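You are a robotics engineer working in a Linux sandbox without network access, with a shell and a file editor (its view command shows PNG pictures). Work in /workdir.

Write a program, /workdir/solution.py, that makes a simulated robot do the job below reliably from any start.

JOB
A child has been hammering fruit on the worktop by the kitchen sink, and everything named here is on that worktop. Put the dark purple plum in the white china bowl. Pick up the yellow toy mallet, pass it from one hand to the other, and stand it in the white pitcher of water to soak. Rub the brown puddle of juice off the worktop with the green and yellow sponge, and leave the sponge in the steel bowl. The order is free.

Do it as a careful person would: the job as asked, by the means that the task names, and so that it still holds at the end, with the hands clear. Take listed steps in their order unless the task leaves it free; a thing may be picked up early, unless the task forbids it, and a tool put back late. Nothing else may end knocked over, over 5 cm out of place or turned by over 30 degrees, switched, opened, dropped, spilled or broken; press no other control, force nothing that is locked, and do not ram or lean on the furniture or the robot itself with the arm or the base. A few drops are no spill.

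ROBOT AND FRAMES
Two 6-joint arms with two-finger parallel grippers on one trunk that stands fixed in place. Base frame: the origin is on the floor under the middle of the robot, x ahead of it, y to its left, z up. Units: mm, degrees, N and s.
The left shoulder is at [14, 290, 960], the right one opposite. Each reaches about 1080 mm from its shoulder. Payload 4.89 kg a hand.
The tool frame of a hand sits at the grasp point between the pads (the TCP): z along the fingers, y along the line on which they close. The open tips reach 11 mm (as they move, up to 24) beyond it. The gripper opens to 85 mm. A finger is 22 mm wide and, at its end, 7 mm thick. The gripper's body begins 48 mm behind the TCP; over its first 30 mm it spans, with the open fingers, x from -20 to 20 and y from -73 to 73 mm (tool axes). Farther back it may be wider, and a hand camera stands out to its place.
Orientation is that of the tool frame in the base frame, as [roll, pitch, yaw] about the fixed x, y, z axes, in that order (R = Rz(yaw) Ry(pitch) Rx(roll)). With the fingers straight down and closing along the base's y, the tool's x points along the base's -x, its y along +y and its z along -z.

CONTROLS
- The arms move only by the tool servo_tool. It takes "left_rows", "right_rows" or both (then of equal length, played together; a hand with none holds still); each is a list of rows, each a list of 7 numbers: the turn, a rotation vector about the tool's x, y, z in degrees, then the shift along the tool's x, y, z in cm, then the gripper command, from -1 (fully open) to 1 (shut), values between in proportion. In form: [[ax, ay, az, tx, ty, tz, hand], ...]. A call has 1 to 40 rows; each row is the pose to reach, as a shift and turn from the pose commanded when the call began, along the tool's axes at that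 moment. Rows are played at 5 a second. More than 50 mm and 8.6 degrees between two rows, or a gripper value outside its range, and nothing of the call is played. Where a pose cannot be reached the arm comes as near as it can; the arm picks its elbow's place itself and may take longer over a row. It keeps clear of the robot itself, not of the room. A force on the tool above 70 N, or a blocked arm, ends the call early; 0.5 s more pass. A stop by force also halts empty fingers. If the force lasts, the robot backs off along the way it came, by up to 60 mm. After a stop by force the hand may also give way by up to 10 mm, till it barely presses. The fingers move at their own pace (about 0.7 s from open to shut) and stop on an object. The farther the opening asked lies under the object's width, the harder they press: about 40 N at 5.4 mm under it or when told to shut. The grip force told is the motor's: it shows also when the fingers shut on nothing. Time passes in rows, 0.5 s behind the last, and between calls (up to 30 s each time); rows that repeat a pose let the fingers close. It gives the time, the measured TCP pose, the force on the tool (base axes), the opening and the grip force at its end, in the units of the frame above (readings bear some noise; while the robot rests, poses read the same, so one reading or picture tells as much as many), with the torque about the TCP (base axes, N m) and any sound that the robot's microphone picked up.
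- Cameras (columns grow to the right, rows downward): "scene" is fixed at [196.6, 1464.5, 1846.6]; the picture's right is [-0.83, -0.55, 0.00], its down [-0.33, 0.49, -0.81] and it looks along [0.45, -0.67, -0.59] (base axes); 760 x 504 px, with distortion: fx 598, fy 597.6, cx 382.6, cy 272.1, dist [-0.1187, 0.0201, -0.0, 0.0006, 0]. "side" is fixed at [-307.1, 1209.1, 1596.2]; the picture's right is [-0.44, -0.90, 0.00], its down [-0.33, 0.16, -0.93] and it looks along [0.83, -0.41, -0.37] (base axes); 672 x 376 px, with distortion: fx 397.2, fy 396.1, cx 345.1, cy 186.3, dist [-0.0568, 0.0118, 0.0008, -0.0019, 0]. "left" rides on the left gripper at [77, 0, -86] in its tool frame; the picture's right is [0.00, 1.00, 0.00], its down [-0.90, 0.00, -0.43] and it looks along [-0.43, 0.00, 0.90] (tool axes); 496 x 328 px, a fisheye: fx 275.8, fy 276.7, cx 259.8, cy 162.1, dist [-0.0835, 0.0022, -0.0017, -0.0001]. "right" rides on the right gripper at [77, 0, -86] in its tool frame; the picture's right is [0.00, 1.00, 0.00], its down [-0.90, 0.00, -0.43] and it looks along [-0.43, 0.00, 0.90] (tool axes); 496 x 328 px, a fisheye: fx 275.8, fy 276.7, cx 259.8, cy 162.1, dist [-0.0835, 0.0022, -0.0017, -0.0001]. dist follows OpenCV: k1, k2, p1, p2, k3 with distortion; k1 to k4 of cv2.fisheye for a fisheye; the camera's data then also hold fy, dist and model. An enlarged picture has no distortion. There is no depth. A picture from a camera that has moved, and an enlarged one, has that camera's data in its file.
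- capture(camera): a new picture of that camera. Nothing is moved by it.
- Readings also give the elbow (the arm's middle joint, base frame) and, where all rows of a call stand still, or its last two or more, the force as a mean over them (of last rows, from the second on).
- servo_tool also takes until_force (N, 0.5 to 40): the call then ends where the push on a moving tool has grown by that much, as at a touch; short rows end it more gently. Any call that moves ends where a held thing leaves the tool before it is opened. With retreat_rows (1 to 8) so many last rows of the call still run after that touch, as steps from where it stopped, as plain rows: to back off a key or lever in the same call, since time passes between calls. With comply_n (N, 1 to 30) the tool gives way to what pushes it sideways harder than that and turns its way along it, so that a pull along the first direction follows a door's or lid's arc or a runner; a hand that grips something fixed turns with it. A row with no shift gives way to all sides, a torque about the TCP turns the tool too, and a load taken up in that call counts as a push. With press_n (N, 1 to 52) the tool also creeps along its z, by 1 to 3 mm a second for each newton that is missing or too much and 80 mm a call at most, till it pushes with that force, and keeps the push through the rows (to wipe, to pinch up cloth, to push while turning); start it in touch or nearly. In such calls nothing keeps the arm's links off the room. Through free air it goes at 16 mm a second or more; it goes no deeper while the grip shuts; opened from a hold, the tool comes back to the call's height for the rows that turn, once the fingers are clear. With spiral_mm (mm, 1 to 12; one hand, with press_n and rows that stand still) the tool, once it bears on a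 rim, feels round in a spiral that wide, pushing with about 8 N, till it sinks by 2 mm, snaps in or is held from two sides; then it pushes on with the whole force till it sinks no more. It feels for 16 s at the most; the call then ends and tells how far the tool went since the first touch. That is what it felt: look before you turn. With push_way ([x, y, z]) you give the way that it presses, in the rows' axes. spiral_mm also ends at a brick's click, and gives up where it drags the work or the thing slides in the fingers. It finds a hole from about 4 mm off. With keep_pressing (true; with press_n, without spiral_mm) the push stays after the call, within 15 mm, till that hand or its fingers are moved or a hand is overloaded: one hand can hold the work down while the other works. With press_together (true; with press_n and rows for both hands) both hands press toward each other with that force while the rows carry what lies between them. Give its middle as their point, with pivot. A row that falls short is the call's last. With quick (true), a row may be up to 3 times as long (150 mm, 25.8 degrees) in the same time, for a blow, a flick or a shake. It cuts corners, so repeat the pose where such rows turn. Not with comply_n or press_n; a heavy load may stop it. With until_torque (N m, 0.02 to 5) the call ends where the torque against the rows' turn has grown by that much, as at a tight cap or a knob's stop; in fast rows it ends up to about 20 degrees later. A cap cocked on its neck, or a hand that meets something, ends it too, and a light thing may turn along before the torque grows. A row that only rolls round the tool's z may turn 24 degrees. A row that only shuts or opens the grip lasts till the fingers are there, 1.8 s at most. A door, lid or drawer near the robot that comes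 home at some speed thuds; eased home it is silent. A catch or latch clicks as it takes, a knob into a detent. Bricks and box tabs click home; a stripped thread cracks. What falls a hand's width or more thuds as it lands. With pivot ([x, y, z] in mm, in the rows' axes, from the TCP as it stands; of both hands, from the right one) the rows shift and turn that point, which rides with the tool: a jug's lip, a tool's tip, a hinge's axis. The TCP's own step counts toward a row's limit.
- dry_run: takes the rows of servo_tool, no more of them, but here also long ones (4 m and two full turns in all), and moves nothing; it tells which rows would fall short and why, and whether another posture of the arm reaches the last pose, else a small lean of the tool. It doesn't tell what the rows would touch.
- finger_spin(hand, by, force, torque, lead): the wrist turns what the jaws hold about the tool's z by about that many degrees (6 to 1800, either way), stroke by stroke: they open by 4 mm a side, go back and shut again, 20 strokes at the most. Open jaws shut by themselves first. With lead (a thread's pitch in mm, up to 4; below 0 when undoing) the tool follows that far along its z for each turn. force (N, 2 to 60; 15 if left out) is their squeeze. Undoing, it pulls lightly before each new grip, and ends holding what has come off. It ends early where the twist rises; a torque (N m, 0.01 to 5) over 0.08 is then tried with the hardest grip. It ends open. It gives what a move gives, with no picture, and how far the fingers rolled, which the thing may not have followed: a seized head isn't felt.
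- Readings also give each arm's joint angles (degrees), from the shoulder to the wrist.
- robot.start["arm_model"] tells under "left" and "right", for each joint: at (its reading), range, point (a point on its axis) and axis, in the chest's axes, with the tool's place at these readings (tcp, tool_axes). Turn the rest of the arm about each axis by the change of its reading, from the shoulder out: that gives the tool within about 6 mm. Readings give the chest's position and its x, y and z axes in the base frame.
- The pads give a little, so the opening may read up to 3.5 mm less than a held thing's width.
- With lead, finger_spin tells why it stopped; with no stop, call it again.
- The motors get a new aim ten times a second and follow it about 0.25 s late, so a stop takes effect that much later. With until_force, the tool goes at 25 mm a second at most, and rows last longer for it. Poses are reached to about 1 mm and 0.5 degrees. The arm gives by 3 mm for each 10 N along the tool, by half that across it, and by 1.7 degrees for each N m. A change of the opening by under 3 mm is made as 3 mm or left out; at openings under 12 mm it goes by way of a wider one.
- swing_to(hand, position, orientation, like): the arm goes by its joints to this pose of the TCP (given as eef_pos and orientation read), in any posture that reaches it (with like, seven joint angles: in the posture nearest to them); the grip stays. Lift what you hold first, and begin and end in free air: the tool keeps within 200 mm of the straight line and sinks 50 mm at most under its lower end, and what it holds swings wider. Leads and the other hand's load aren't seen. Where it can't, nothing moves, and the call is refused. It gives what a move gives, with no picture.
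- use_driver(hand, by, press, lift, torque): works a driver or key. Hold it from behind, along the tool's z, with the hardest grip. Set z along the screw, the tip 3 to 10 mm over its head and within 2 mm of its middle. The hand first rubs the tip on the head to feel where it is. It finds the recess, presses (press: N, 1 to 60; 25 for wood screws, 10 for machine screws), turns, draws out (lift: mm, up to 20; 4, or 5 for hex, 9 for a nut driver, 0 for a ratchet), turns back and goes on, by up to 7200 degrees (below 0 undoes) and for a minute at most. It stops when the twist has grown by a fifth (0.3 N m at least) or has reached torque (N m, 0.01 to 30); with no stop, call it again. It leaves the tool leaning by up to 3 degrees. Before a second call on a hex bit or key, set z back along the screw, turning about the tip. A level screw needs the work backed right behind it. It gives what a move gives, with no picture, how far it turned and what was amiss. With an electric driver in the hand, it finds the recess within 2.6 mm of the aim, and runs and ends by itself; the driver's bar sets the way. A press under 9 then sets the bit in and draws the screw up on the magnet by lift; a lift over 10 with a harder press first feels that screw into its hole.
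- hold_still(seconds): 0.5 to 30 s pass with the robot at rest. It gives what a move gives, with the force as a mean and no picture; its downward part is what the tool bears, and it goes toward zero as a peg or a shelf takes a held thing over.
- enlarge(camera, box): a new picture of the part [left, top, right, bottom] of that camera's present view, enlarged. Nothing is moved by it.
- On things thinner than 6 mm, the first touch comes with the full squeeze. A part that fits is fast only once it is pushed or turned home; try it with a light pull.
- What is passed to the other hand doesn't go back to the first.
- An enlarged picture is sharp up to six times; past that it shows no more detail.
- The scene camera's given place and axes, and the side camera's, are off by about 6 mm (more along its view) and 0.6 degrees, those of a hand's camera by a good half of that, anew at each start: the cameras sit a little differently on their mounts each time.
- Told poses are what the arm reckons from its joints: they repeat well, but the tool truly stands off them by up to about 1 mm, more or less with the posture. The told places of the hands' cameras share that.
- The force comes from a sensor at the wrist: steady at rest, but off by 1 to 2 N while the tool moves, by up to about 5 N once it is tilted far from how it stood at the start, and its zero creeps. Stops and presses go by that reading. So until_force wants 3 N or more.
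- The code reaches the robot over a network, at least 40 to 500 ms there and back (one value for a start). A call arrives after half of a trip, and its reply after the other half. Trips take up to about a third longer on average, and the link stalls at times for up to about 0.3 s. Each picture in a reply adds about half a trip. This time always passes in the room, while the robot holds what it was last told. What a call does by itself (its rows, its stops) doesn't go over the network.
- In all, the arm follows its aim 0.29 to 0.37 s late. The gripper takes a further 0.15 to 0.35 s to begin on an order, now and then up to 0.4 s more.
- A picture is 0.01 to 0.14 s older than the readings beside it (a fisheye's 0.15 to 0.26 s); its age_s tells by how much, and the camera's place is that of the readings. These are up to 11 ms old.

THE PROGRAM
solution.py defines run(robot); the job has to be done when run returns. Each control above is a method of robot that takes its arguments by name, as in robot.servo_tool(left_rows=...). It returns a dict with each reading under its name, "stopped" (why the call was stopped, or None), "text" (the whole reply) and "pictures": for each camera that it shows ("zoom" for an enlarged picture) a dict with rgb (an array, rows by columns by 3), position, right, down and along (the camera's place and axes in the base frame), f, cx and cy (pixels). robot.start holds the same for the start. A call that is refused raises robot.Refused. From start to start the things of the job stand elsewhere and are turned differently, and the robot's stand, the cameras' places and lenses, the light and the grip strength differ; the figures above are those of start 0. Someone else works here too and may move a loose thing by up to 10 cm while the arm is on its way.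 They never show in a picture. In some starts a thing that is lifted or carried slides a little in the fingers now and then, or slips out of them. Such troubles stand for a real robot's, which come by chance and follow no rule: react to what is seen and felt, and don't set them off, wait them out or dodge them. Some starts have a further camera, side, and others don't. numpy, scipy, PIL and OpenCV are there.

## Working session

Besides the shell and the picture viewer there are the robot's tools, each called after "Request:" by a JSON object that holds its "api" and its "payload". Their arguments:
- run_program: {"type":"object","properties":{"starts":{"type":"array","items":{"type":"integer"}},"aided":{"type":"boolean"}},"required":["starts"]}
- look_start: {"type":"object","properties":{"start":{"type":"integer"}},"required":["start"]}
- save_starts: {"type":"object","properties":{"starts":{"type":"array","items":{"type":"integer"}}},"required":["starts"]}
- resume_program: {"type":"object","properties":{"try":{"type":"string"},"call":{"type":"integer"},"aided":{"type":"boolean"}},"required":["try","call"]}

Start 0 reads:
time: 0.0
left_eef_pos: [344.6, 178.6, 1287.1]
left_orientation: [-180.0, 0.0, -180.0]
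left_ft_force: [0.0, 0.0, 0.0]
left_ft_torque: [0.0, 0.0, 0.0]
left_finger_gap: 85.0
left_gripper_force: 0.0
left_joint angles: [19.3, -15.0, 0.0, 81.2, 66.2, 90.0, 19.3]
left_elbow: [-46.0, 450.0, 1370.0]
right_eef_pos: [368.2, -122.0, 1257.8]
right_orientation: [180.0, -0.1, 180.0]
right_ft_force: [0.0, 0.0, 0.0]
right_ft_torque: [0.0, 0.0, 0.0]
right_finger_gap: 85.0
right_gripper_force: 0.0
right_joint angles: [25.8, -8.9, 0.0, 81.1, 72.1, 90.0, 25.8]
right_elbow: [-1.9, -442.1, 1380.0]
chest position: [-0.1, -0.1, 959.9]
chest axes: [[1.0, 0.0, 0.0], [0.0, 1.0, 0.0], [0.0, 0.0, 1.0]]
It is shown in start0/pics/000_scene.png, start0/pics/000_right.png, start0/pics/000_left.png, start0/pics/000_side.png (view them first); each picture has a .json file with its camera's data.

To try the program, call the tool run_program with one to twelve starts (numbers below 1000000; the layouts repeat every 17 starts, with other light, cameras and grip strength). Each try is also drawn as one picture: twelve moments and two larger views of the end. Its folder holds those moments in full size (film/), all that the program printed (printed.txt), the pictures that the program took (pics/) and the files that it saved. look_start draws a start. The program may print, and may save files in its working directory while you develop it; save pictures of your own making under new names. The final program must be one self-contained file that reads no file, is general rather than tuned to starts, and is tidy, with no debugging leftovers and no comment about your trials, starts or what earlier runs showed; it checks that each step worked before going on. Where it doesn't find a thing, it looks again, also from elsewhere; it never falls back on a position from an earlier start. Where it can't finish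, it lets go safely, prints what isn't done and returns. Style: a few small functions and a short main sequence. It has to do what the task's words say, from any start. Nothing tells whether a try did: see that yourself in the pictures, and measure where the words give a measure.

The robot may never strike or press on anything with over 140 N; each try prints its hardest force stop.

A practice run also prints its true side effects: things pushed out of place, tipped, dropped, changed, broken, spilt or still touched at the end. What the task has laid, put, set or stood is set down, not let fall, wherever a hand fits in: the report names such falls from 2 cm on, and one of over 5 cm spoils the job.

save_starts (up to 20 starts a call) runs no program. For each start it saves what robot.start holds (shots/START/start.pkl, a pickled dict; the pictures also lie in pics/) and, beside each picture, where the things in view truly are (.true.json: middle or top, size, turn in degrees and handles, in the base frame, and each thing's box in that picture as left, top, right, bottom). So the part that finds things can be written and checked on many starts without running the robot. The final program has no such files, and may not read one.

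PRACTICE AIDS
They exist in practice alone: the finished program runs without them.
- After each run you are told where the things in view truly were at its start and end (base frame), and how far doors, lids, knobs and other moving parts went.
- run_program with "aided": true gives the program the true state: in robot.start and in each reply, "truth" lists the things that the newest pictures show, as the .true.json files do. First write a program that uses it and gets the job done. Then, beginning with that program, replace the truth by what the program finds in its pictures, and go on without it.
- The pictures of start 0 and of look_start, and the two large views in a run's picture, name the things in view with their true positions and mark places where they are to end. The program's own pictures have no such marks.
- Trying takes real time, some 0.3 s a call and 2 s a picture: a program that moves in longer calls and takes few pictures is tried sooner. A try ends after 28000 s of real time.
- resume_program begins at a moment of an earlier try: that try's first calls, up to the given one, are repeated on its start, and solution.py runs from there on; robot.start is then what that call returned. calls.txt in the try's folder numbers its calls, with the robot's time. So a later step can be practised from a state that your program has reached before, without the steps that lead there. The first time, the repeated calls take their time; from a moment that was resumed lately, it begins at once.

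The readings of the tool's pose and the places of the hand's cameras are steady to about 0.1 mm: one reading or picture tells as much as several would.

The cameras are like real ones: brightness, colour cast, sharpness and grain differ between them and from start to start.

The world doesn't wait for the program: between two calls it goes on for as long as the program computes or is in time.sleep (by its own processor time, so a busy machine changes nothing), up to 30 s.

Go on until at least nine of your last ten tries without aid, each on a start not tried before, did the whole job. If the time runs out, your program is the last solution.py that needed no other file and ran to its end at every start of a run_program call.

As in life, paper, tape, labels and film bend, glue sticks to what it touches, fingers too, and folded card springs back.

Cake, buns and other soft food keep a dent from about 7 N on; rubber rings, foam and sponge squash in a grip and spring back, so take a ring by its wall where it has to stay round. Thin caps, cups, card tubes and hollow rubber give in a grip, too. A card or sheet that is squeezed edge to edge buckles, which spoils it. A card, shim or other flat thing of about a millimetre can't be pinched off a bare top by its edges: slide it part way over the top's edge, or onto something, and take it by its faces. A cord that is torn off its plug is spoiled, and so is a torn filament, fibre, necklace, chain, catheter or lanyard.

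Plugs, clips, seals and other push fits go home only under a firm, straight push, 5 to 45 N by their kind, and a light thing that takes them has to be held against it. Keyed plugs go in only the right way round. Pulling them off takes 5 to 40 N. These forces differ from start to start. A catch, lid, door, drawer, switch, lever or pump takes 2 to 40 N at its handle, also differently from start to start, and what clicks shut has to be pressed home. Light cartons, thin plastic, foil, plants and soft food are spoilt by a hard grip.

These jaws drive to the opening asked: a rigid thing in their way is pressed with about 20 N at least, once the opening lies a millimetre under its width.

```bash
cd /workdir; ls -laR . | head -50; cat start0/pics/*.json; nproc; free -g; python3 -c "import cv2, scipy, numpy; print(cv2.__version__, scipy.__version__, numpy.__version__)"; pip list 2>/dev/null
```

```text
.:
total 16
drwxr-xr-x  4 agent agent 4096 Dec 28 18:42 .
drwxr-xr-x 22 root  root  4096 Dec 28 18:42 ..
drwxr-xr-x  2 agent agent 4096 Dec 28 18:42 pics
drwxr-xr-x  3 agent agent 4096 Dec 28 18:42 start0

./pics:
total 8
drwxr-xr-x 2 agent agent 4096 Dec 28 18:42 .
drwxr-xr-x 4 agent agent 4096 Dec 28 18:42 ..

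./start0:
total 12
drwxr-xr-x 3 agent agent 4096 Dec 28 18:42 .
drwxr-xr-x 4 agent agent 4096 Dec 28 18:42 ..
drwxr-xr-x 2 agent agent 4096 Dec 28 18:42 pics

./start0/pics:
total 1448
drwxr-xr-x 2 agent agent   4096 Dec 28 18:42 .
drwxr-xr-x 3 agent agent   4096 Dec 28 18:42 ..
-rw-r--r-- 1 agent agent    270 Jan  1  1970 000_left.json
-rw-r--r-- 1 agent agent 235472 Jan  1  1970 000_left.png
-rw-r--r-- 1 agent agent    272 Jan  1  1970 000_right.json
-rw-r--r-- 1 agent agent 252203 Jan  1  1970 000_right.png
-rw-r--r-- 1 agent agent    273 Jan  1  1970 000_scene.json
-rw-r--r-- 1 agent agent 596046 Jan  1  1970 000_scene.png
-rw-r--r-- 1 agent agent    277 Jan  1  1970 000_side.json
-rw-r--r-- 1 agent agent 365936 Jan  1  1970 000_side.png
{"position": [268.4, 179.3, 1373.9], "right": [0.0012, 1.0, 0.0003], "down": [0.903, -0.0013, 0.4298], "along": [0.4298, -0.0003, -0.903], "f": 275.8, "cx": 259.8, "cy": 162.1, "fy": 276.7, "dist": [-0.0835, 0.0022, -0.0017, -0.0001], "model": "fisheye", "age_s": 0.225}{"position": [291.7, -122.8, 1344.3], "right": [0.0011, 1.0, 0.0006], "down": [0.9036, -0.0013, 0.4283], "along": [0.4283, 0.0001, -0.9036], "f": 275.8, "cx": 259.8, "cy": 162.1, "fy": 276.7, "dist": [-0.0835, 0.0022, -0.0017, -0.0001], "model": "fisheye", "age_s": 0.178}{"position": [196.6, 1464.5, 1846.6], "right": [-0.8327, -0.5537, 0.0], "down": [-0.328, 0.4932, -0.8057], "along": [0.4462, -0.6709, -0.5923], "f": 598.0, "cx": 382.6, "cy": 272.1, "fy": 597.6, "dist": [-0.1187, 0.0201, -0.0, 0.0006, 0], "model": "radial", "age_s": 0.045}{"position": [-307.1, 1209.1, 1596.2], "right": [-0.4392, -0.8984, 0.0], "down": [-0.3347, 0.1636, -0.928], "along": [0.8337, -0.4076, -0.3726], "f": 397.2, "cx": 345.1, "cy": 186.3, "fy": 396.1, "dist": [-0.0568, 0.0118, 0.0008, -0.0019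, 0], "model": "radial", "age_s": 0.043}2
               total        used        free      shared  buff/cache   available
Mem:               3           0           3           0           0           3
Swap:              0           0           0
4.12.0 1.16.1 2.3.5
```

View /workdir/start0/pics/000_scene.png

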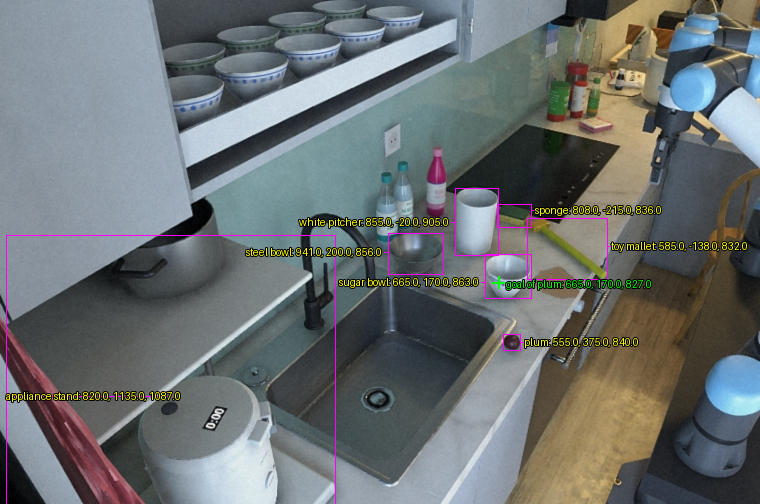

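View /workdir/start0/pics/000_right.png

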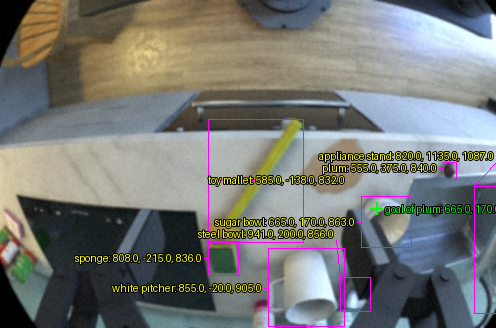

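View /workdir/start0/pics/000_left.png

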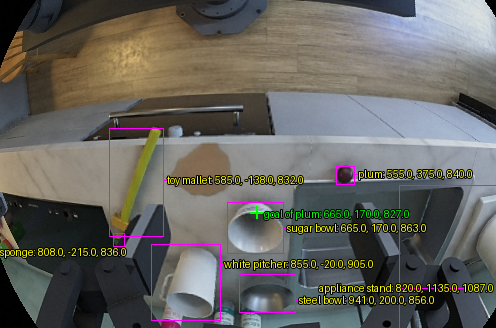

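View /workdir/start0/pics/000_side.png

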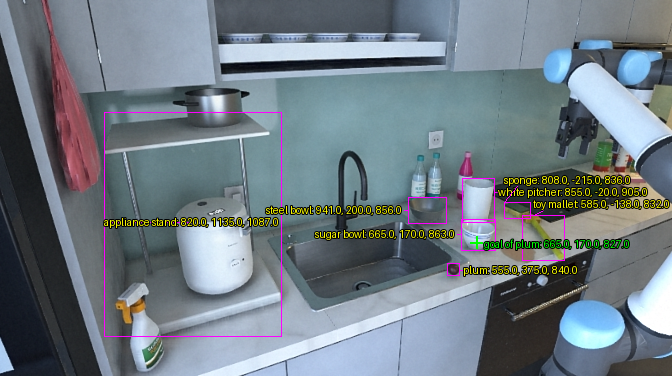

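Request:
{"api": "save_starts", "payload": {"starts": [0,1,2,3,4,5,6,7,8,9,10,11,12,13,14,15,16]}}

```text
shots/0: start.pkl, pics/000_scene.true.json, pics/000_right.true.json, pics/000_left.true.json, pics/000_side.true.json
shots/1: start.pkl, pics/000_scene.true.json, pics/000_right.true.json, pics/000_left.true.json, pics/000_side.true.json
shots/2: start.pkl, pics/000_scene.true.json, pics/000_right.true.json, pics/000_left.true.json, pics/000_side.true.json
shots/3: start.pkl, pics/000_scene.true.json, pics/000_right.true.json, pics/000_left.true.json, pics/000_side.true.json
shots/4: start.pkl, pics/000_scene.true.json, pics/000_right.true.json, pics/000_left.true.json, pics/000_side.true.json
shots/5: start.pkl, pics/000_scene.true.json, pics/000_right.true.json, pics/000_left.true.json, pics/000_side.true.json
shots/6: start.pkl, pics/000_scene.true.json, pics/000_right.true.json, pics/000_left.true.json, pics/000_side.true.json
shots/7: start.pkl, pics/000_scene.true.json, pics/000_right.true.json, pics/000_left.true.json, pics/000_side.true.json
shots/8: start.pkl, pics/000_scene.true.json, pics/000_right.true.json, pics/000_left.true.json, pics/000_side.true.json
shots/9: start.pkl, pics/000_scene.true.json, pics/000_right.true.json, pics/000_left.true.json, pics/000_side.true.json
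shots/10: start.pkl, pics/000_scene.true.json, pics/000_right.true.json, pics/000_left.true.json, pics/000_side.true.json
shots/11: start.pkl, pics/000_scene.true.json, pics/000_right.true.json, pics/000_left.true.json, pics/000_side.true.json
shots/12: start.pkl, pics/000_scene.true.json, pics/000_right.true.json, pics/000_left.true.json, pics/000_side.true.json
shots/13: start.pkl, pics/000_scene.true.json, pics/000_right.true.json, pics/000_left.true.json, pics/000_side.true.json
shots/14: start.pkl, pics/000_scene.true.json, pics/000_right.true.json, pics/000_left.true.json, pics/000_side.true.json
shots/15: start.pkl, pics/000_scene.true.json, pics/000_right.true.json, pics/000_left.true.json, pics/000_side.true.json
shots/16: start.pkl, pics/000_scene.true.json, pics/000_right.true.json, pics/000_left.true.json, pics/000_side.true.json
```

```bash
cd /workdir; ls -R shots/0 shots/1; cat shots/0/pics/000_scene.true.json; echo; cat shots/0/pics/000_left.true.json; python3 -c "
import pickle
d=pickle.load(open('shots/0/start.pkl','rb'))
for k,v in d.items():
    if k=='pictures':
        for c,p in v.items(): print(c,{a:(b if a!='rgb' else b.shape) for a,b in p.items()})
    else: print(k,':',v)
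"
```

```text
shots/0:
pics
start.pkl

shots/0/pics:
000_left.json
000_left.png
000_left.true.json
000_right.json
000_right.png
000_right.true.json
000_scene.json
000_scene.png
000_scene.true.json
000_side.json
000_side.png
000_side.true.json

shots/1:
pics
start.pkl

shots/1/pics:
000_left.json
000_left.png
000_left.true.json
000_right.json
000_right.png
000_right.true.json
000_scene.json
000_scene.png
000_scene.true.json
000_side.json
000_side.png
000_side.true.json
{"time_s": 0.0, "things": [{"name": "plum", "centre": [555.0, 375.0, 840.0], "size": [42.0, 42.0, 39.0], "yaw": -40.0, "tilt": 0, "foot_top_z": [820.0, 859.0], "box": [503, 334, 520, 350]}, {"name": "sugar bowl", "centre": [665.0, 170.0, 863.0], "size": [124.0, 118.0, 86.0], "yaw": 96.0, "tilt": 0, "foot_top_z": [820.0, 906.0], "box": [485, 254, 531, 298]}, {"name": "toy mallet", "centre": [585.0, -138.0, 832.0], "size": [70.0, 331.0, 26.0], "yaw": -117.0, "tilt": 0, "foot_top_z": [819.0, 845.0], "box": [527, 218, 607, 279]}, {"name": "white pitcher", "centre": [855.0, -20.0, 905.0], "size": [168.0, 118.0, 170.0], "yaw": 107.0, "tilt": 0, "foot_top_z": [820.0, 990.0], "box": [455, 188, 498, 255]}, {"name": "appliance stand", "centre": [820.0, 1135.0, 1087.0], "size": [380.0, 300.0, 535.0], "yaw": -90.0, "tilt": 0, "foot_top_z": [820.0, 1355.0], "box": [6, 235, 335, 560]}, {"name": "sponge", "centre": [808.0, -215.0, 836.0], "corners": [[854.0, -243.0, 837.0], [851.0, -183.0, 823.0], [762.0, -188.0, 823.0], [765.0, -247.0, 823.0]], "top_z": 852.0, "box": [497, 204, 531, 227]}, {"name": "steel bowl", "centre": [941.0, 200.0, 856.0], "size": [160.0, 152.0, 71.0], "yaw": 89.0, "tilt": 0, "foot_top_z": [820.0, 891.0], "box": [388, 233, 443, 274]}]}
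{"time_s": 0.0, "things": [{"name": "plum", "centre": [555.0, 375.0, 840.0], "size": [42.0, 42.0, 39.0], "yaw": -40.0, "tilt": 0, "foot_top_z": [820.0, 859.0], "box": [336, 166, 354, 184]}, {"name": "sugar bowl", "centre": [665.0, 170.0, 863.0], "size": [124.0, 118.0, 86.0], "yaw": 96.0, "tilt": 0, "foot_top_z": [820.0, 906.0], "box": [227, 202, 283, 253]}, {"name": "toy mallet", "centre": [585.0, -138.0, 832.0], "size": [70.0, 331.0, 26.0], "yaw": -117.0, "tilt": 0, "foot_top_z": [819.0, 845.0], "box": [109, 128, 163, 236]}, {"name": "white pitcher", "centre": [855.0, -20.0, 905.0], "size": [168.0, 118.0, 170.0], "yaw": 107.0, "tilt": 0, "foot_top_z": [820.0, 990.0], "box": [151, 244, 220, 320]}, {"name": "appliance stand", "centre": [820.0, 1135.0, 1087.0], "size": [380.0, 300.0, 535.0], "yaw": -90.0, "tilt": 0, "foot_top_z": [820.0, 1355.0], "box": [399, 185, 538, 393]}, {"name": "sponge", "centre": [808.0, -215.0, 836.0], "corners": [[854.0, -243.0, 837.0], [851.0, -183.0, 823.0], [762.0, -188.0, 823.0], [765.0, -247.0, 823.0]], "top_z": 852.0, "box": [113, 233, 124, 246]}, {"name": "steel bowl", "centre": [941.0, 200.0, 856.0], "size": [160.0, 152.0, 71.0], "yaw": 89.0, "tilt": 0, "foot_top_z": [820.0, 891.0], "box": [239, 274, 295, 312]}]}stopped : None
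text : time: 0.0
left_eef_pos: [344.6, 178.6, 1287.1]
left_orientation: [-180.0, 0.0, -180.0]
left_ft_force: [0.0, 0.0, 0.0]
left_ft_torque: [0.0, 0.0, 0.0]
left_finger_gap: 85.0
left_gripper_force: 0.0
left_joint angles: [19.3, -15.0, 0.0, 81.2, 66.2, 90.0, 19.3]
left_elbow: [-46.0, 450.0, 1370.0]
right_eef_pos: [368.2, -122.0, 1257.8]
right_orientation: [180.0, -0.1, 180.0]
right_ft_force: [0.0, 0.0, 0.0]
right_ft_torque: [0.0, 0.0, 0.0]
right_finger_gap: 85.0
right_gripper_force: 0.0
right_joint angles: [25.8, -8.9, 0.0, 81.1, 72.1, 90.0, 25.8]
right_elbow: [-1.9, -442.1, 1380.0]
chest position: [-0.1, -0.1, 959.9]
chest axes: [[1.0, 0.0, 0.0], [0.0, 1.0, 0.0], [0.0, 0.0, 1.0]]
time : 0.0
left_eef_pos : [344.6, 178.6, 1287.1]
left_orientation : [-180.0, 0.0, -180.0]
left_ft_force : [0.0, 0.0, 0.0]
left_ft_torque : [0.0, 0.0, 0.0]
left_finger_gap : 85.0
left_gripper_force : 0.0
left_joint angles : [19.3, -15.0, 0.0, 81.2, 66.2, 90.0, 19.3]
left_elbow : [-46.0, 450.0, 1370.0]
right_eef_pos : [368.2, -122.0, 1257.8]
right_orientation : [180.0, -0.1, 180.0]
right_ft_force : [0.0, 0.0, 0.0]
right_ft_torque : [0.0, 0.0, 0.0]
right_finger_gap : 85.0
right_gripper_force : 0.0
right_joint angles : [25.8, -8.9, 0.0, 81.1, 72.1, 90.0, 25.8]
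right_elbow : [-1.9, -442.1, 1380.0]
chest position : [-0.1, -0.1, 959.9]
chest axes : [[1.0, 0.0, 0.0], [0.0, 1.0, 0.0], [0.0, 0.0, 1.0]]
scene {'position': array([ 196.6, 1464.5, 1846.6]), 'right': array([-0.8327, -0.5537,  0.    ]), 'down': array([-0.328 ,  0.4932, -0.8057]), 'along': array([ 0.4462, -0.6709, -0.5923]), 'f': 598.0, 'cx': 382.6, 'cy': 272.1, 'fy': 597.6, 'dist': array([-0.1187,  0.0201, -0.    ,  0.0006,  0.    ]), 'model': 'radial', 'age_s': 0.045, 'rgb': (504, 760, 3)}
right {'position': array([ 291.7, -122.8, 1344.3]), 'right': array([1.1e-03, 1.0e+00, 6.0e-04]), 'down': array([ 0.9036, -0.0013,  0.4283]), 'along': array([ 4.283e-01,  1.000e-04, -9.036e-01]), 'f': 275.8, 'cx': 259.8, 'cy': 162.1, 'fy': 276.7, 'dist': array([-0.0835,  0.0022, -0.0017, -0.0001]), 'model': 'fisheye', 'age_s': 0.178, 'rgb': (328, 496, 3)}
left {'position': array([ 268.4,  179.3, 1373.9]), 'right': array([1.2e-03, 1.0e+00, 3.0e-04]), 'down': array([ 0.903 , -0.0013,  0.4298]), 'along': array([ 4.298e-01, -3.000e-04, -9.030e-01]), 'f': 275.8, 'cx': 259.8, 'cy': 162.1, 'fy': 276.7, 'dist': array([-0.0835,  0.0022, -0.0017, -0.0001]), 'model': 'fisheye', 'age_s': 0.225, 'rgb': (328, 496, 3)}
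side {'position': array([-307.1, 1209.1, 1596.2]), 'right': array([-0.4392, -0.8984,  0.    ]), 'down': array([-0.3347,  0.1636, -0.928 ]), 'along': array([ 0.8337, -0.4076, -0.3726]), 'f': 397.2, 'cx': 345.1, 'cy': 186.3, 'fy': 396.1, 'dist': array([-0.0568,  0.0118,  0.0008, -0.0019,  0.    ]), 'model': 'radial', 'age_s': 0.043, 'rgb': (376, 672, 3)}
arm_model : {'left': {'at': [19.25, -15.03, 0.0, 81.17, 66.19, 89.99, 19.27], 'range': [[-170.0, 170.0], [-95.0, 112.0], [0.0, 0.0], [2.0, 164.0], [-66.0, 273.0], [-170.0, 170.0], [-175.0, 175.0]], 'point': [[60.0, 420.0, 0.0], [14.5, 289.7, 0.0], [14.5, 289.7, 0.0], [-46.3, 449.7, 410.5], [292.1, 331.5, 569.0], [250.2, 211.6, 569.0], [344.7, 178.6, 469.1]], 'axis': [[0.0, 0.0, -1.0], [0.3298, 0.9441, 0.0], [0.0, 0.0, 0.0], [0.3298, 0.9441, 0.0], [-0.3298, -0.9441, 0.0], [0.9441, -0.3298, 0.0009], [-0.0007, 0.0005, 1.0]], 'slides': [False, False, False, False, False, False, False], 'tcp': [344.8, 178.5, 327.1], 'tool_axes': [[-1.0, -0.0002, -0.0007], [-0.0002, 1.0, -0.0005], [0.0007, -0.0005, -1.0]]}, 'right': {'at': [25.78, -8.91, 0.0, 81.08, 72.11, 89.98, 25.76], 'range': [[-170.0, 170.0], [-95.0, 112.0], [0.0, 0.0], [2.0, 164.0], [-66.0, 273.0], [-170.0, 170.0], [-175.0, 175.0]], 'point': [[60.0, -420.0, 0.0], [0.0, -295.7, 0.0], [0.0, -295.7, 0.0], [-2.3, -442.3, 419.9], [333.7, -280.0, 539.9], [278.4, -165.7, 539.9], [368.4, -122.2, 439.8]], 'axis': [[0.0, 0.0, 1.0], [-0.435, 0.9004, 0.0], [0.0, 0.0, 0.0], [-0.435, 0.9004, 0.0], [0.435, -0.9004, 0.0], [-0.9004, -0.435, 0.001], [-0.001, -0.0001, -1.0]], 'slides': [False, False, False, False, False, False, False], 'tcp': [368.2, -122.2, 297.8], 'tool_axes': [[-1.0, -0.0004, 0.001], [-0.0004, 1.0, -0.0001], [-0.001, -0.0001, -1.0]]}}
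```

```bash
cd /workdir; cat > tab.py <<'EOF'
import json,glob,pickle,sys
import numpy as np
def truth(s):
    T={}
    for f in glob.glob(f'shots/{s}/pics/*.true.json'):
        for t in json.load(open(f))['things']: T[t['name']]=t
    return T
if __name__=='__main__':
  for s in map(int,sys.argv[1:]):
    d=pickle.load(open(f'shots/{s}/start.pkl','rb'))
    T=truth(s)
    print('---',s,d['left_eef_pos'],d['right_eef_pos'],list(d['pictures']),d['chest position'], d['pictures']['scene']['position'], d['pictures']['left']['rgb'].shape,d['pictures']['left']['f'],d['pictures']['left'].get('model'))
    for n,t in sorted(T.items()):
        print('  ',n,t['centre'],t.get('size'),t.get('yaw'),t.get('tilt'),t.get('foot_top_z'),t.get('corners',''))
EOF
python3 tab.py $(seq 0 16)
```

```text
--- 0 [344.6, 178.6, 1287.1] [368.2, -122.0, 1257.8] ['scene', 'right', 'left', 'side'] [-0.1, -0.1, 959.9] [ 196.6 1464.5 1846.6] (328, 496, 3) 275.8 fisheye
   appliance stand [820.0, 1135.0, 1087.0] [380.0, 300.0, 535.0] -90.0 0 [820.0, 1355.0] 
   plum [555.0, 375.0, 840.0] [42.0, 42.0, 39.0] -40.0 0 [820.0, 859.0] 
   sponge [808.0, -215.0, 836.0] None None None None [[854.0, -243.0, 837.0], [851.0, -183.0, 823.0], [762.0, -188.0, 823.0], [765.0, -247.0, 823.0]]
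   steel bowl [941.0, 200.0, 856.0] [160.0, 152.0, 71.0] 89.0 0 [820.0, 891.0] 
   sugar bowl [665.0, 170.0, 863.0] [124.0, 118.0, 86.0] 96.0 0 [820.0, 906.0] 
   toy mallet [585.0, -138.0, 832.0] [70.0, 331.0, 26.0] -117.0 0 [819.0, 845.0] 
   white pitcher [855.0, -20.0, 905.0] [168.0, 118.0, 170.0] 107.0 0 [820.0, 990.0] 
--- 1 [417.2, 225.4, 1255.1] [443.3, -168.7, 1219.5] ['scene', 'right', 'left', 'side'] [0.1, -0.0, 960.1] [   8.  1304.7 1910.6] (328, 496, 3) 275.8 fisheye
   appliance stand [820.0, 1135.0, 1087.0] [380.0, 300.0, 535.0] -90.0 0 [820.0, 1355.0] 
   plum [546.0, 145.0, 840.0] [42.0, 42.0, 39.0] 101.0 0 [820.0, 859.0] 
   sponge [909.0, -192.0, 836.0] None None None None [[963.0, -196.0, 823.0], [892.0, -141.0, 823.0], [855.0, -188.0, 823.0], [925.0, -243.0, 837.0]]
   steel bowl [934.0, 198.0, 856.0] [160.0, 152.0, 71.0] 172.0 0 [820.0, 891.0] 
   sugar bowl [668.0, 176.0, 863.0] [124.0, 118.0, 86.0] -93.0 0 [820.0, 906.0] 
   toy mallet [597.0, -211.0, 832.0] [70.0, 331.0, 26.0] -12.0 0 [819.0, 845.0] 
   white pitcher [831.0, -16.0, 905.0] [168.0, 118.0, 170.0] -57.0 0 [820.0, 990.0] 
--- 2 [421.2, 218.0, 1254.7] [510.4, -232.2, 1204.4] ['scene', 'right', 'left', 'side'] [-0.0, -0.0, 959.9] [ 465.8 1365.2 2083.9] (328, 496, 3) 275.8 fisheye
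   appliance stand [820.0, 1135.0, 1087.0] [380.0, 300.0, 535.0] -90.0 0 [820.0, 1355.0] 
   plum [537.0, 299.0, 840.0] [42.0, 42.0, 39.0] -157.0 0 [820.0, 859.0] 
   sponge [943.0, -193.0, 836.0] None None None None [[996.0, -184.0, 823.0], [914.0, -148.0, 823.0], [890.0, -203.0, 823.0], [972.0, -239.0, 837.0]]
   steel bowl [890.0, 180.0, 856.0] [160.0, 152.0, 71.0] -90.0 0 [820.0, 891.0] 
   sugar bowl [681.0, 192.0, 863.0] [124.0, 118.0, 86.0] 0.0 0 [820.0, 906.0] 
   toy mallet [644.0, -266.0, 832.0] [70.0, 331.0, 26.0] 5.0 0 [819.0, 845.0] 
   white pitcher [828.0, -22.0, 905.0] [168.0, 118.0, 170.0] 0.0 0 [820.0, 990.0] 
--- 3 [368.0, 123.4, 1283.8] [439.1, -179.1, 1261.8] ['scene', 'right', 'left', 'side'] [-0.2, 0.1, 960.0] [ 181.3 1290.1 1988.6] (328, 496, 3) 275.8 fisheye
   appliance stand [820.0, 1085.0, 1087.0] [380.0, 300.0, 535.0] -90.0 0 [820.0, 1355.0] 
   plum [518.0, 167.0, 840.0] [42.0, 42.0, 39.0] -139.0 0 [820.0, 859.0] 
   sponge [931.0, -235.0, 836.0] None None None None [[978.0, -208.0, 837.0], [888.0, -202.0, 849.0], [884.0, -262.0, 823.0], [974.0, -268.0, 823.0]]
   steel bowl [923.0, 133.0, 856.0] [160.0, 152.0, 71.0] 16.0 0 [820.0, 891.0] 
   sugar bowl [698.0, 11.0, 863.0] [124.0, 118.0, 86.0] 101.0 0 [820.0, 906.0] 
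   toy mallet [609.0, -220.0, 832.0] [70.0, 331.0, 26.0] -62.0 0 [819.0, 845.0] 
   white pitcher [891.0, -55.0, 905.0] [168.0, 118.0, 170.0] -15.0 0 [820.0, 990.0] 
--- 4 [425.5, 209.4, 1256.7] [439.9, -178.2, 1262.8] ['scene', 'right', 'left', 'side'] [-0.1, -0.1, 960.1] [ -74.1 1195.6 1921.6] (328, 496, 3) 275.8 fisheye
   appliance stand [820.0, 1135.0, 1087.0] [380.0, 300.0, 535.0] -90.0 0 [820.0, 1355.0] 
   plum [678.0, 18.0, 840.0] [42.0, 42.0, 39.0] 4.0 0 [820.0, 859.0] 
   sponge [906.0, -190.0, 836.0] None None None None [[958.0, -176.0, 823.0], [873.0, -148.0, 823.0], [854.0, -204.0, 837.0], [939.0, -233.0, 849.0]]
   steel bowl [849.0, 195.0, 856.0] [160.0, 152.0, 71.0] -177.0 0 [820.0, 891.0] 
   sugar bowl [680.0, 150.0, 863.0] [124.0, 118.0, 86.0] -102.0 0 [820.0, 906.0] 
   toy mallet [594.0, -89.0, 832.0] [70.0, 331.0, 26.0] -88.0 0 [819.0, 845.0] 
   white pitcher [857.0, -27.0, 905.0] [168.0, 118.0, 170.0] 62.0 0 [820.0, 990.0] 
--- 5 [441.8, 171.8, 1244.5] [511.6, -229.0, 1209.7] ['scene', 'right', 'left', 'side'] [-0.1, -0.0, 960.1] [ 318.5 -283.8 2189.9] (328, 496, 3) 275.8 fisheye
   appliance stand [870.0, 1085.0, 1087.0] [380.0, 300.0, 535.0] -90.0 0 [820.0, 1355.0] 
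   plum [598.0, 283.0, 840.0] [42.0, 42.0, 39.0] 108.0 0 [820.0, 859.0] 
   sponge [945.0, -243.0, 836.0] None None None None [[997.0, -258.0, 849.0], [979.0, -201.0, 823.0], [893.0, -228.0, 823.0], [911.0, -285.0, 823.0]]
   steel bowl [981.0, 144.0, 856.0] [160.0, 152.0, 71.0] 77.0 0 [820.0, 891.0] 
   sugar bowl [691.0, 143.0, 863.0] [124.0, 118.0, 86.0] 65.0 0 [820.0, 906.0] 
   toy mallet [646.0, -297.0, 832.0] [70.0, 331.0, 26.0] 22.0 0 [819.0, 845.0] 
   white pitcher [906.0, -78.0, 905.0] [168.0, 118.0, 170.0] -121.0 0 [820.0, 990.0] 
--- 6 [430.5, 199.9, 1246.0] [421.3, -217.1, 1272.7] ['scene', 'right', 'left', 'side'] [-0.0, -0.1, 960.1] [ 265.6 1210.7 2056.5] (328, 496, 3) 275.8 fisheye
   appliance stand [820.0, 1085.0, 1087.0] [380.0, 300.0, 535.0] -90.0 0 [820.0, 1355.0] 
   plum [647.0, -10.0, 840.0] [42.0, 42.0, 39.0] 112.0 0 [820.0, 859.0] 
   sponge [914.0, -213.0, 836.0] None None None None [[963.0, -236.0, 849.0], [954.0, -177.0, 823.0], [865.0, -191.0, 823.0], [874.0, -250.0, 823.0]]
   steel bowl [890.0, 130.0, 856.0] [160.0, 152.0, 71.0] -90.0 0 [820.0, 891.0] 
   sugar bowl [682.0, 123.0, 863.0] [124.0, 118.0, 86.0] -95.0 0 [820.0, 906.0] 
   toy mallet [585.0, -219.0, 832.0] [70.0, 331.0, 26.0] 78.0 0 [819.0, 845.0] 
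   white pitcher [931.0, -75.0, 905.0] [168.0, 118.0, 170.0] 88.0 0 [820.0, 990.0] 
--- 7 [329.4, 205.4, 1310.8] [371.4, -113.1, 1243.3] ['scene', 'right', 'left', 'side'] [-0.0, -0.2, 960.1] [ -40.5  973.  2182. ] (328, 496, 3) 275.8 fisheye
   appliance stand [820.0, 1185.0, 1087.0] [380.0, 300.0, 535.0] -90.0 0 [820.0, 1355.0] 
   plum [518.0, 482.0, 840.0] [42.0, 42.0, 39.0] -35.0 0 [820.0, 859.0] 
   sponge [914.0, -162.0, 836.0] None None None None [[953.0, -125.0, 823.0], [894.0, -112.0, 823.0], [875.0, -200.0, 849.0], [934.0, -212.0, 823.0]]
   steel bowl [890.0, 230.0, 856.0] [160.0, 152.0, 71.0] -90.0 0 [820.0, 891.0] 
   sugar bowl [649.0, 244.0, 863.0] [124.0, 118.0, 86.0] 159.0 0 [820.0, 906.0] 
   toy mallet [596.0, -102.0, 832.0] [70.0, 331.0, 26.0] -98.0 0 [819.0, 845.0] 
   white pitcher [842.0, 9.0, 905.0] [168.0, 118.0, 170.0] -25.0 0 [820.0, 990.0] 
--- 8 [439.9, 176.9, 1240.7] [354.9, -156.2, 1284.5] ['scene', 'right', 'left', 'side'] [-0.1, -0.1, 960.2] [ 351.8 -700.3 2290.4] (328, 496, 3) 275.8 fisheye
   appliance stand [820.0, 1135.0, 1087.0] [380.0, 300.0, 535.0] -90.0 0 [820.0, 1355.0] 
   plum [506.0, 281.0, 840.0] [42.0, 42.0, 39.0] 154.0 0 [820.0, 859.0] 
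   sponge [845.0, -179.0, 836.0] None None None None [[893.0, -203.0, 823.0], [886.0, -144.0, 823.0], [797.0, -155.0, 837.0], [804.0, -214.0, 823.0]]
   steel bowl [867.0, 195.0, 856.0] [160.0, 152.0, 71.0] 175.0 0 [820.0, 891.0] 
   sugar bowl [675.0, 187.0, 863.0] [124.0, 118.0, 86.0] 96.0 0 [820.0, 906.0] 
   toy mallet [557.0, -228.0, 832.0] [70.0, 331.0, 26.0] -29.0 0 [819.0, 845.0] 
   white pitcher [734.0, -25.0, 905.0] [168.0, 118.0, 170.0] 162.0 0 [820.0, 990.0] 
--- 9 [331.8, 201.1, 1302.1] [445.5, -162.1, 1245.5] ['scene', 'right', 'left', 'side'] [-0.1, -0.0, 960.1] [ -84.  1276.3 1997.6] (328, 496, 3) 275.8 fisheye
   appliance stand [770.0, 1185.0, 1087.0] [380.0, 300.0, 535.0] -90.0 0 [820.0, 1355.0] 
   plum [472.0, 462.0, 840.0] [42.0, 42.0, 39.0] -68.0 0 [820.0, 859.0] 
   sponge [825.0, -165.0, 836.0] None None None None [[872.0, -192.0, 823.0], [868.0, -132.0, 823.0], [778.0, -138.0, 837.0], [782.0, -198.0, 823.0]]
   steel bowl [842.0, 254.0, 856.0] [160.0, 152.0, 71.0] 91.0 0 [820.0, 891.0] 
   sugar bowl [654.0, 195.0, 863.0] [124.0, 118.0, 86.0] -39.0 0 [820.0, 906.0] 
   toy mallet [602.0, -220.0, 832.0] [70.0, 331.0, 26.0] -1.0 0 [819.0, 845.0] 
   white pitcher [832.0, -20.0, 905.0] [168.0, 118.0, 170.0] 83.0 0 [820.0, 990.0] 
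--- 10 [339.2, 189.1, 1299.1] [461.2, -110.0, 1208.7] ['scene', 'right', 'left', 'side'] [0.0, -0.1, 959.9] [ 323.2 1560.1 1877.4] (328, 496, 3) 275.8 fisheye
   appliance stand [820.0, 1185.0, 1087.0] [380.0, 300.0, 535.0] -90.0 0 [820.0, 1355.0] 
   plum [556.0, 370.0, 840.0] [42.0, 42.0, 39.0] -65.0 0 [820.0, 859.0] 
   sponge [800.0, -98.0, 836.0] None None None None [[847.0, -72.0, 849.0], [794.0, -45.0, 823.0], [753.0, -124.0, 823.0], [806.0, -152.0, 837.0]]
   steel bowl [890.0, 230.0, 856.0] [160.0, 152.0, 71.0] -90.0 0 [820.0, 891.0] 
   sugar bowl [680.0, 200.0, 863.0] [124.0, 118.0, 86.0] -102.0 0 [820.0, 906.0] 
   toy mallet [562.0, -183.0, 832.0] [70.0, 331.0, 26.0] 18.0 0 [819.0, 845.0] 
   white pitcher [861.0, 45.0, 905.0] [168.0, 118.0, 170.0] -5.0 0 [820.0, 990.0] 
--- 11 [421.4, 217.7, 1247.7] [357.9, -150.3, 1293.8] ['scene', 'right', 'left', 'side'] [-0.0, 0.0, 960.0] [ 134.5 1623.7 2216.1] (328, 496, 3) 275.8 fisheye
   appliance stand [820.0, 1135.0, 1087.0] [380.0, 300.0, 535.0] -90.0 0 [820.0, 1355.0] 
   plum [503.0, 303.0, 840.0] [42.0, 42.0, 39.0] 74.0 0 [820.0, 859.0] 
   sponge [866.0, -197.0, 836.0] None None None None [[916.0, -176.0, 823.0], [828.0, -159.0, 837.0], [816.0, -218.0, 823.0], [904.0, -235.0, 823.0]]
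   steel bowl [928.0, 201.0, 856.0] [160.0, 152.0, 71.0] 89.0 0 [820.0, 891.0] 
   sugar bowl [680.0, 150.0, 863.0] [124.0, 118.0, 86.0] -102.0 0 [820.0, 906.0] 
   toy mallet [549.0, -181.0, 832.0] [70.0, 331.0, 26.0] -27.0 0 [819.0, 845.0] 
   white pitcher [889.0, -33.0, 905.0] [168.0, 118.0, 170.0] -54.0 0 [820.0, 990.0] 
--- 12 [343.1, 181.2, 1303.5] [367.0, -125.7, 1297.5] ['scene', 'right', 'left', 'side'] [-0.1, -0.1, 960.0] [ 335.1 -418.7 1950.3] (328, 496, 3) 275.8 fisheye
   appliance stand [820.0, 1135.0, 1087.0] [380.0, 300.0, 535.0] -90.0 0 [820.0, 1355.0] 
   plum [558.0, 290.0, 840.0] [42.0, 42.0, 39.0] 30.0 0 [820.0, 859.0] 
   sponge [909.0, -177.0, 836.0] None None None None [[963.0, -179.0, 823.0], [890.0, -127.0, 823.0], [855.0, -176.0, 823.0], [928.0, -228.0, 837.0]]
   steel bowl [890.0, 180.0, 856.0] [160.0, 152.0, 71.0] -90.0 0 [820.0, 891.0] 
   sugar bowl [681.0, 197.0, 863.0] [124.0, 118.0, 86.0] 158.0 0 [820.0, 906.0] 
   toy mallet [590.0, -177.0, 832.0] [70.0, 331.0, 26.0] -56.0 0 [819.0, 845.0] 
   white pitcher [842.0, -12.0, 905.0] [168.0, 118.0, 170.0] -99.0 0 [820.0, 990.0] 
--- 13 [429.1, 202.0, 1243.6] [362.0, -140.9, 1291.0] ['scene', 'right', 'left', 'side'] [0.2, 0.1, 960.1] [ 430.9 -493.8 1993.6] (328, 496, 3) 275.8 fisheye
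   appliance stand [820.0, 1085.0, 1087.0] [380.0, 300.0, 535.0] -90.0 0 [820.0, 1355.0] 
   plum [533.0, 318.0, 840.0] [42.0, 42.0, 39.0] 110.0 0 [820.0, 859.0] 
   sponge [912.0, -262.0, 836.0] None None None None [[956.0, -294.0, 823.0], [925.0, -210.0, 823.0], [868.0, -230.0, 837.0], [899.0, -314.0, 849.0]]
   steel bowl [890.0, 130.0, 856.0] [160.0, 152.0, 71.0] -90.0 0 [820.0, 891.0] 
   sugar bowl [680.0, 100.0, 863.0] [124.0, 118.0, 86.0] -102.0 0 [820.0, 906.0] 
   toy mallet [594.0, -205.0, 832.0] [70.0, 331.0, 26.0] -74.0 0 [819.0, 845.0] 
   white pitcher [887.0, -83.0, 905.0] [168.0, 118.0, 170.0] -90.0 0 [820.0, 990.0] 
--- 14 [357.2, 151.9, 1272.3] [501.7, -251.3, 1207.2] ['scene', 'right', 'left', 'side'] [-0.1, -0.0, 960.0] [ -62.  1588.1 2083.3] (328, 496, 3) 275.8 fisheye
   appliance stand [870.0, 1085.0, 1087.0] [380.0, 300.0, 535.0] -90.0 0 [820.0, 1355.0] 
   plum [573.0, 173.0, 840.0] [42.0, 42.0, 39.0] 106.0 0 [820.0, 859.0] 
   sponge [761.0, -248.0, 836.0] None None None None [[813.0, -233.0, 823.0], [727.0, -206.0, 823.0], [709.0, -263.0, 823.0], [794.0, -290.0, 837.0]]
   steel bowl [907.0, 150.0, 856.0] [160.0, 152.0, 71.0] 1.0 0 [820.0, 891.0] 
   sugar bowl [725.0, 146.0, 863.0] [124.0, 118.0, 86.0] -63.0 0 [820.0, 906.0] 
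   toy mallet [601.0, -365.0, 832.0] [70.0, 331.0, 26.0] -25.0 0 [819.0, 845.0] 
   white pitcher [838.0, -89.0, 905.0] [168.0, 118.0, 170.0] 31.0 0 [820.0, 990.0] 
--- 15 [413.7, 231.9, 1290.5] [447.7, -157.8, 1214.3] ['scene', 'right', 'left', 'side'] [0.0, 0.0, 959.9] [-312.8 1603.4 2033.5] (328, 496, 3) 275.8 fisheye
   appliance stand [770.0, 1185.0, 1087.0] [380.0, 300.0, 535.0] -90.0 0 [820.0, 1355.0] 
   plum [469.0, 326.0, 840.0] [42.0, 42.0, 39.0] -154.0 0 [820.0, 859.0] 
   sponge [877.0, -165.0, 836.0] None None None None [[919.0, -199.0, 837.0], [893.0, -113.0, 849.0], [835.0, -131.0, 837.0], [861.0, -217.0, 823.0]]
   steel bowl [875.0, 218.0, 856.0] [160.0, 152.0, 71.0] -12.0 0 [820.0, 891.0] 
   sugar bowl [630.0, 200.0, 863.0] [124.0, 118.0, 86.0] -102.0 0 [820.0, 906.0] 
   toy mallet [499.0, -230.0, 832.0] [70.0, 331.0, 26.0] -27.0 0 [819.0, 845.0] 
   white pitcher [856.0, 16.0, 905.0] [168.0, 118.0, 170.0] -107.0 0 [820.0, 990.0] 
--- 16 [368.6, 121.0, 1270.4] [358.6, -147.9, 1296.7] ['scene', 'right', 'left', 'side'] [0.2, -0.1, 959.9] [ 241.1 1071.1 2160.9] (328, 496, 3) 275.8 fisheye
   appliance stand [870.0, 1085.0, 1087.0] [380.0, 300.0, 535.0] -90.0 0 [820.0, 1355.0] 
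   plum [590.0, 253.0, 840.0] [42.0, 42.0, 39.0] 5.0 0 [820.0, 859.0] 
   sponge [907.0, -227.0, 836.0] None None None None [[952.0, -256.0, 837.0], [951.0, -196.0, 823.0], [862.0, -198.0, 823.0], [863.0, -258.0, 823.0]]
   steel bowl [986.0, 109.0, 856.0] [160.0, 152.0, 71.0] 83.0 0 [820.0, 891.0] 
   sugar bowl [730.0, 100.0, 863.0] [124.0, 118.0, 86.0] -102.0 0 [820.0, 906.0] 
   toy mallet [602.0, -242.0, 832.0] [70.0, 331.0, 26.0] 15.0 0 [819.0, 845.0] 
   white pitcher [880.0, -87.0, 905.0] [168.0, 118.0, 170.0] 26.0 0 [820.0, 990.0] 
```

```bash
cd /workdir; mkdir -p v; cat > mont.py <<'EOF'
import pickle,sys,cv2,numpy as np
def load(s): return pickle.load(open(f'shots/{s}/start.pkl','rb'))
def montage(ims,cols,path):
    h=max(i.shape[0] for i in ims); w=max(i.shape[1] for i in ims)
    rows=(len(ims)+cols-1)//cols
    M=np.zeros((rows*h,cols*w,3),np.uint8)
    for k,i in enumerate(ims):
        if i.ndim==2: i=np.dstack([i]*3)
        M[(k//cols)*h:(k//cols)*h+i.shape[0],(k%cols)*w:(k%cols)*w+i.shape[1]]=i
    cv2.imwrite(path,M[...,::-1])
if __name__=='__main__':
    for cam,cols in (('scene',3),('left',4),('right',4)):
        ims=[]
        for s in range(17):
            im=load(s)['pictures'][cam]['rgb'].copy()
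            cv2.putText(im,str(s),(5,25),0,0.9,(255,255,0),2)
            ims.append(im)
        if cam=='scene':
            montage(ims[:9],3,'v/scene_a.png'); montage(ims[9:],3,'v/scene_b.png')
        else: montage(ims[:16],cols,f'v/{cam}.png')
EOF
python3 mont.py
```

```text
(no output)
```

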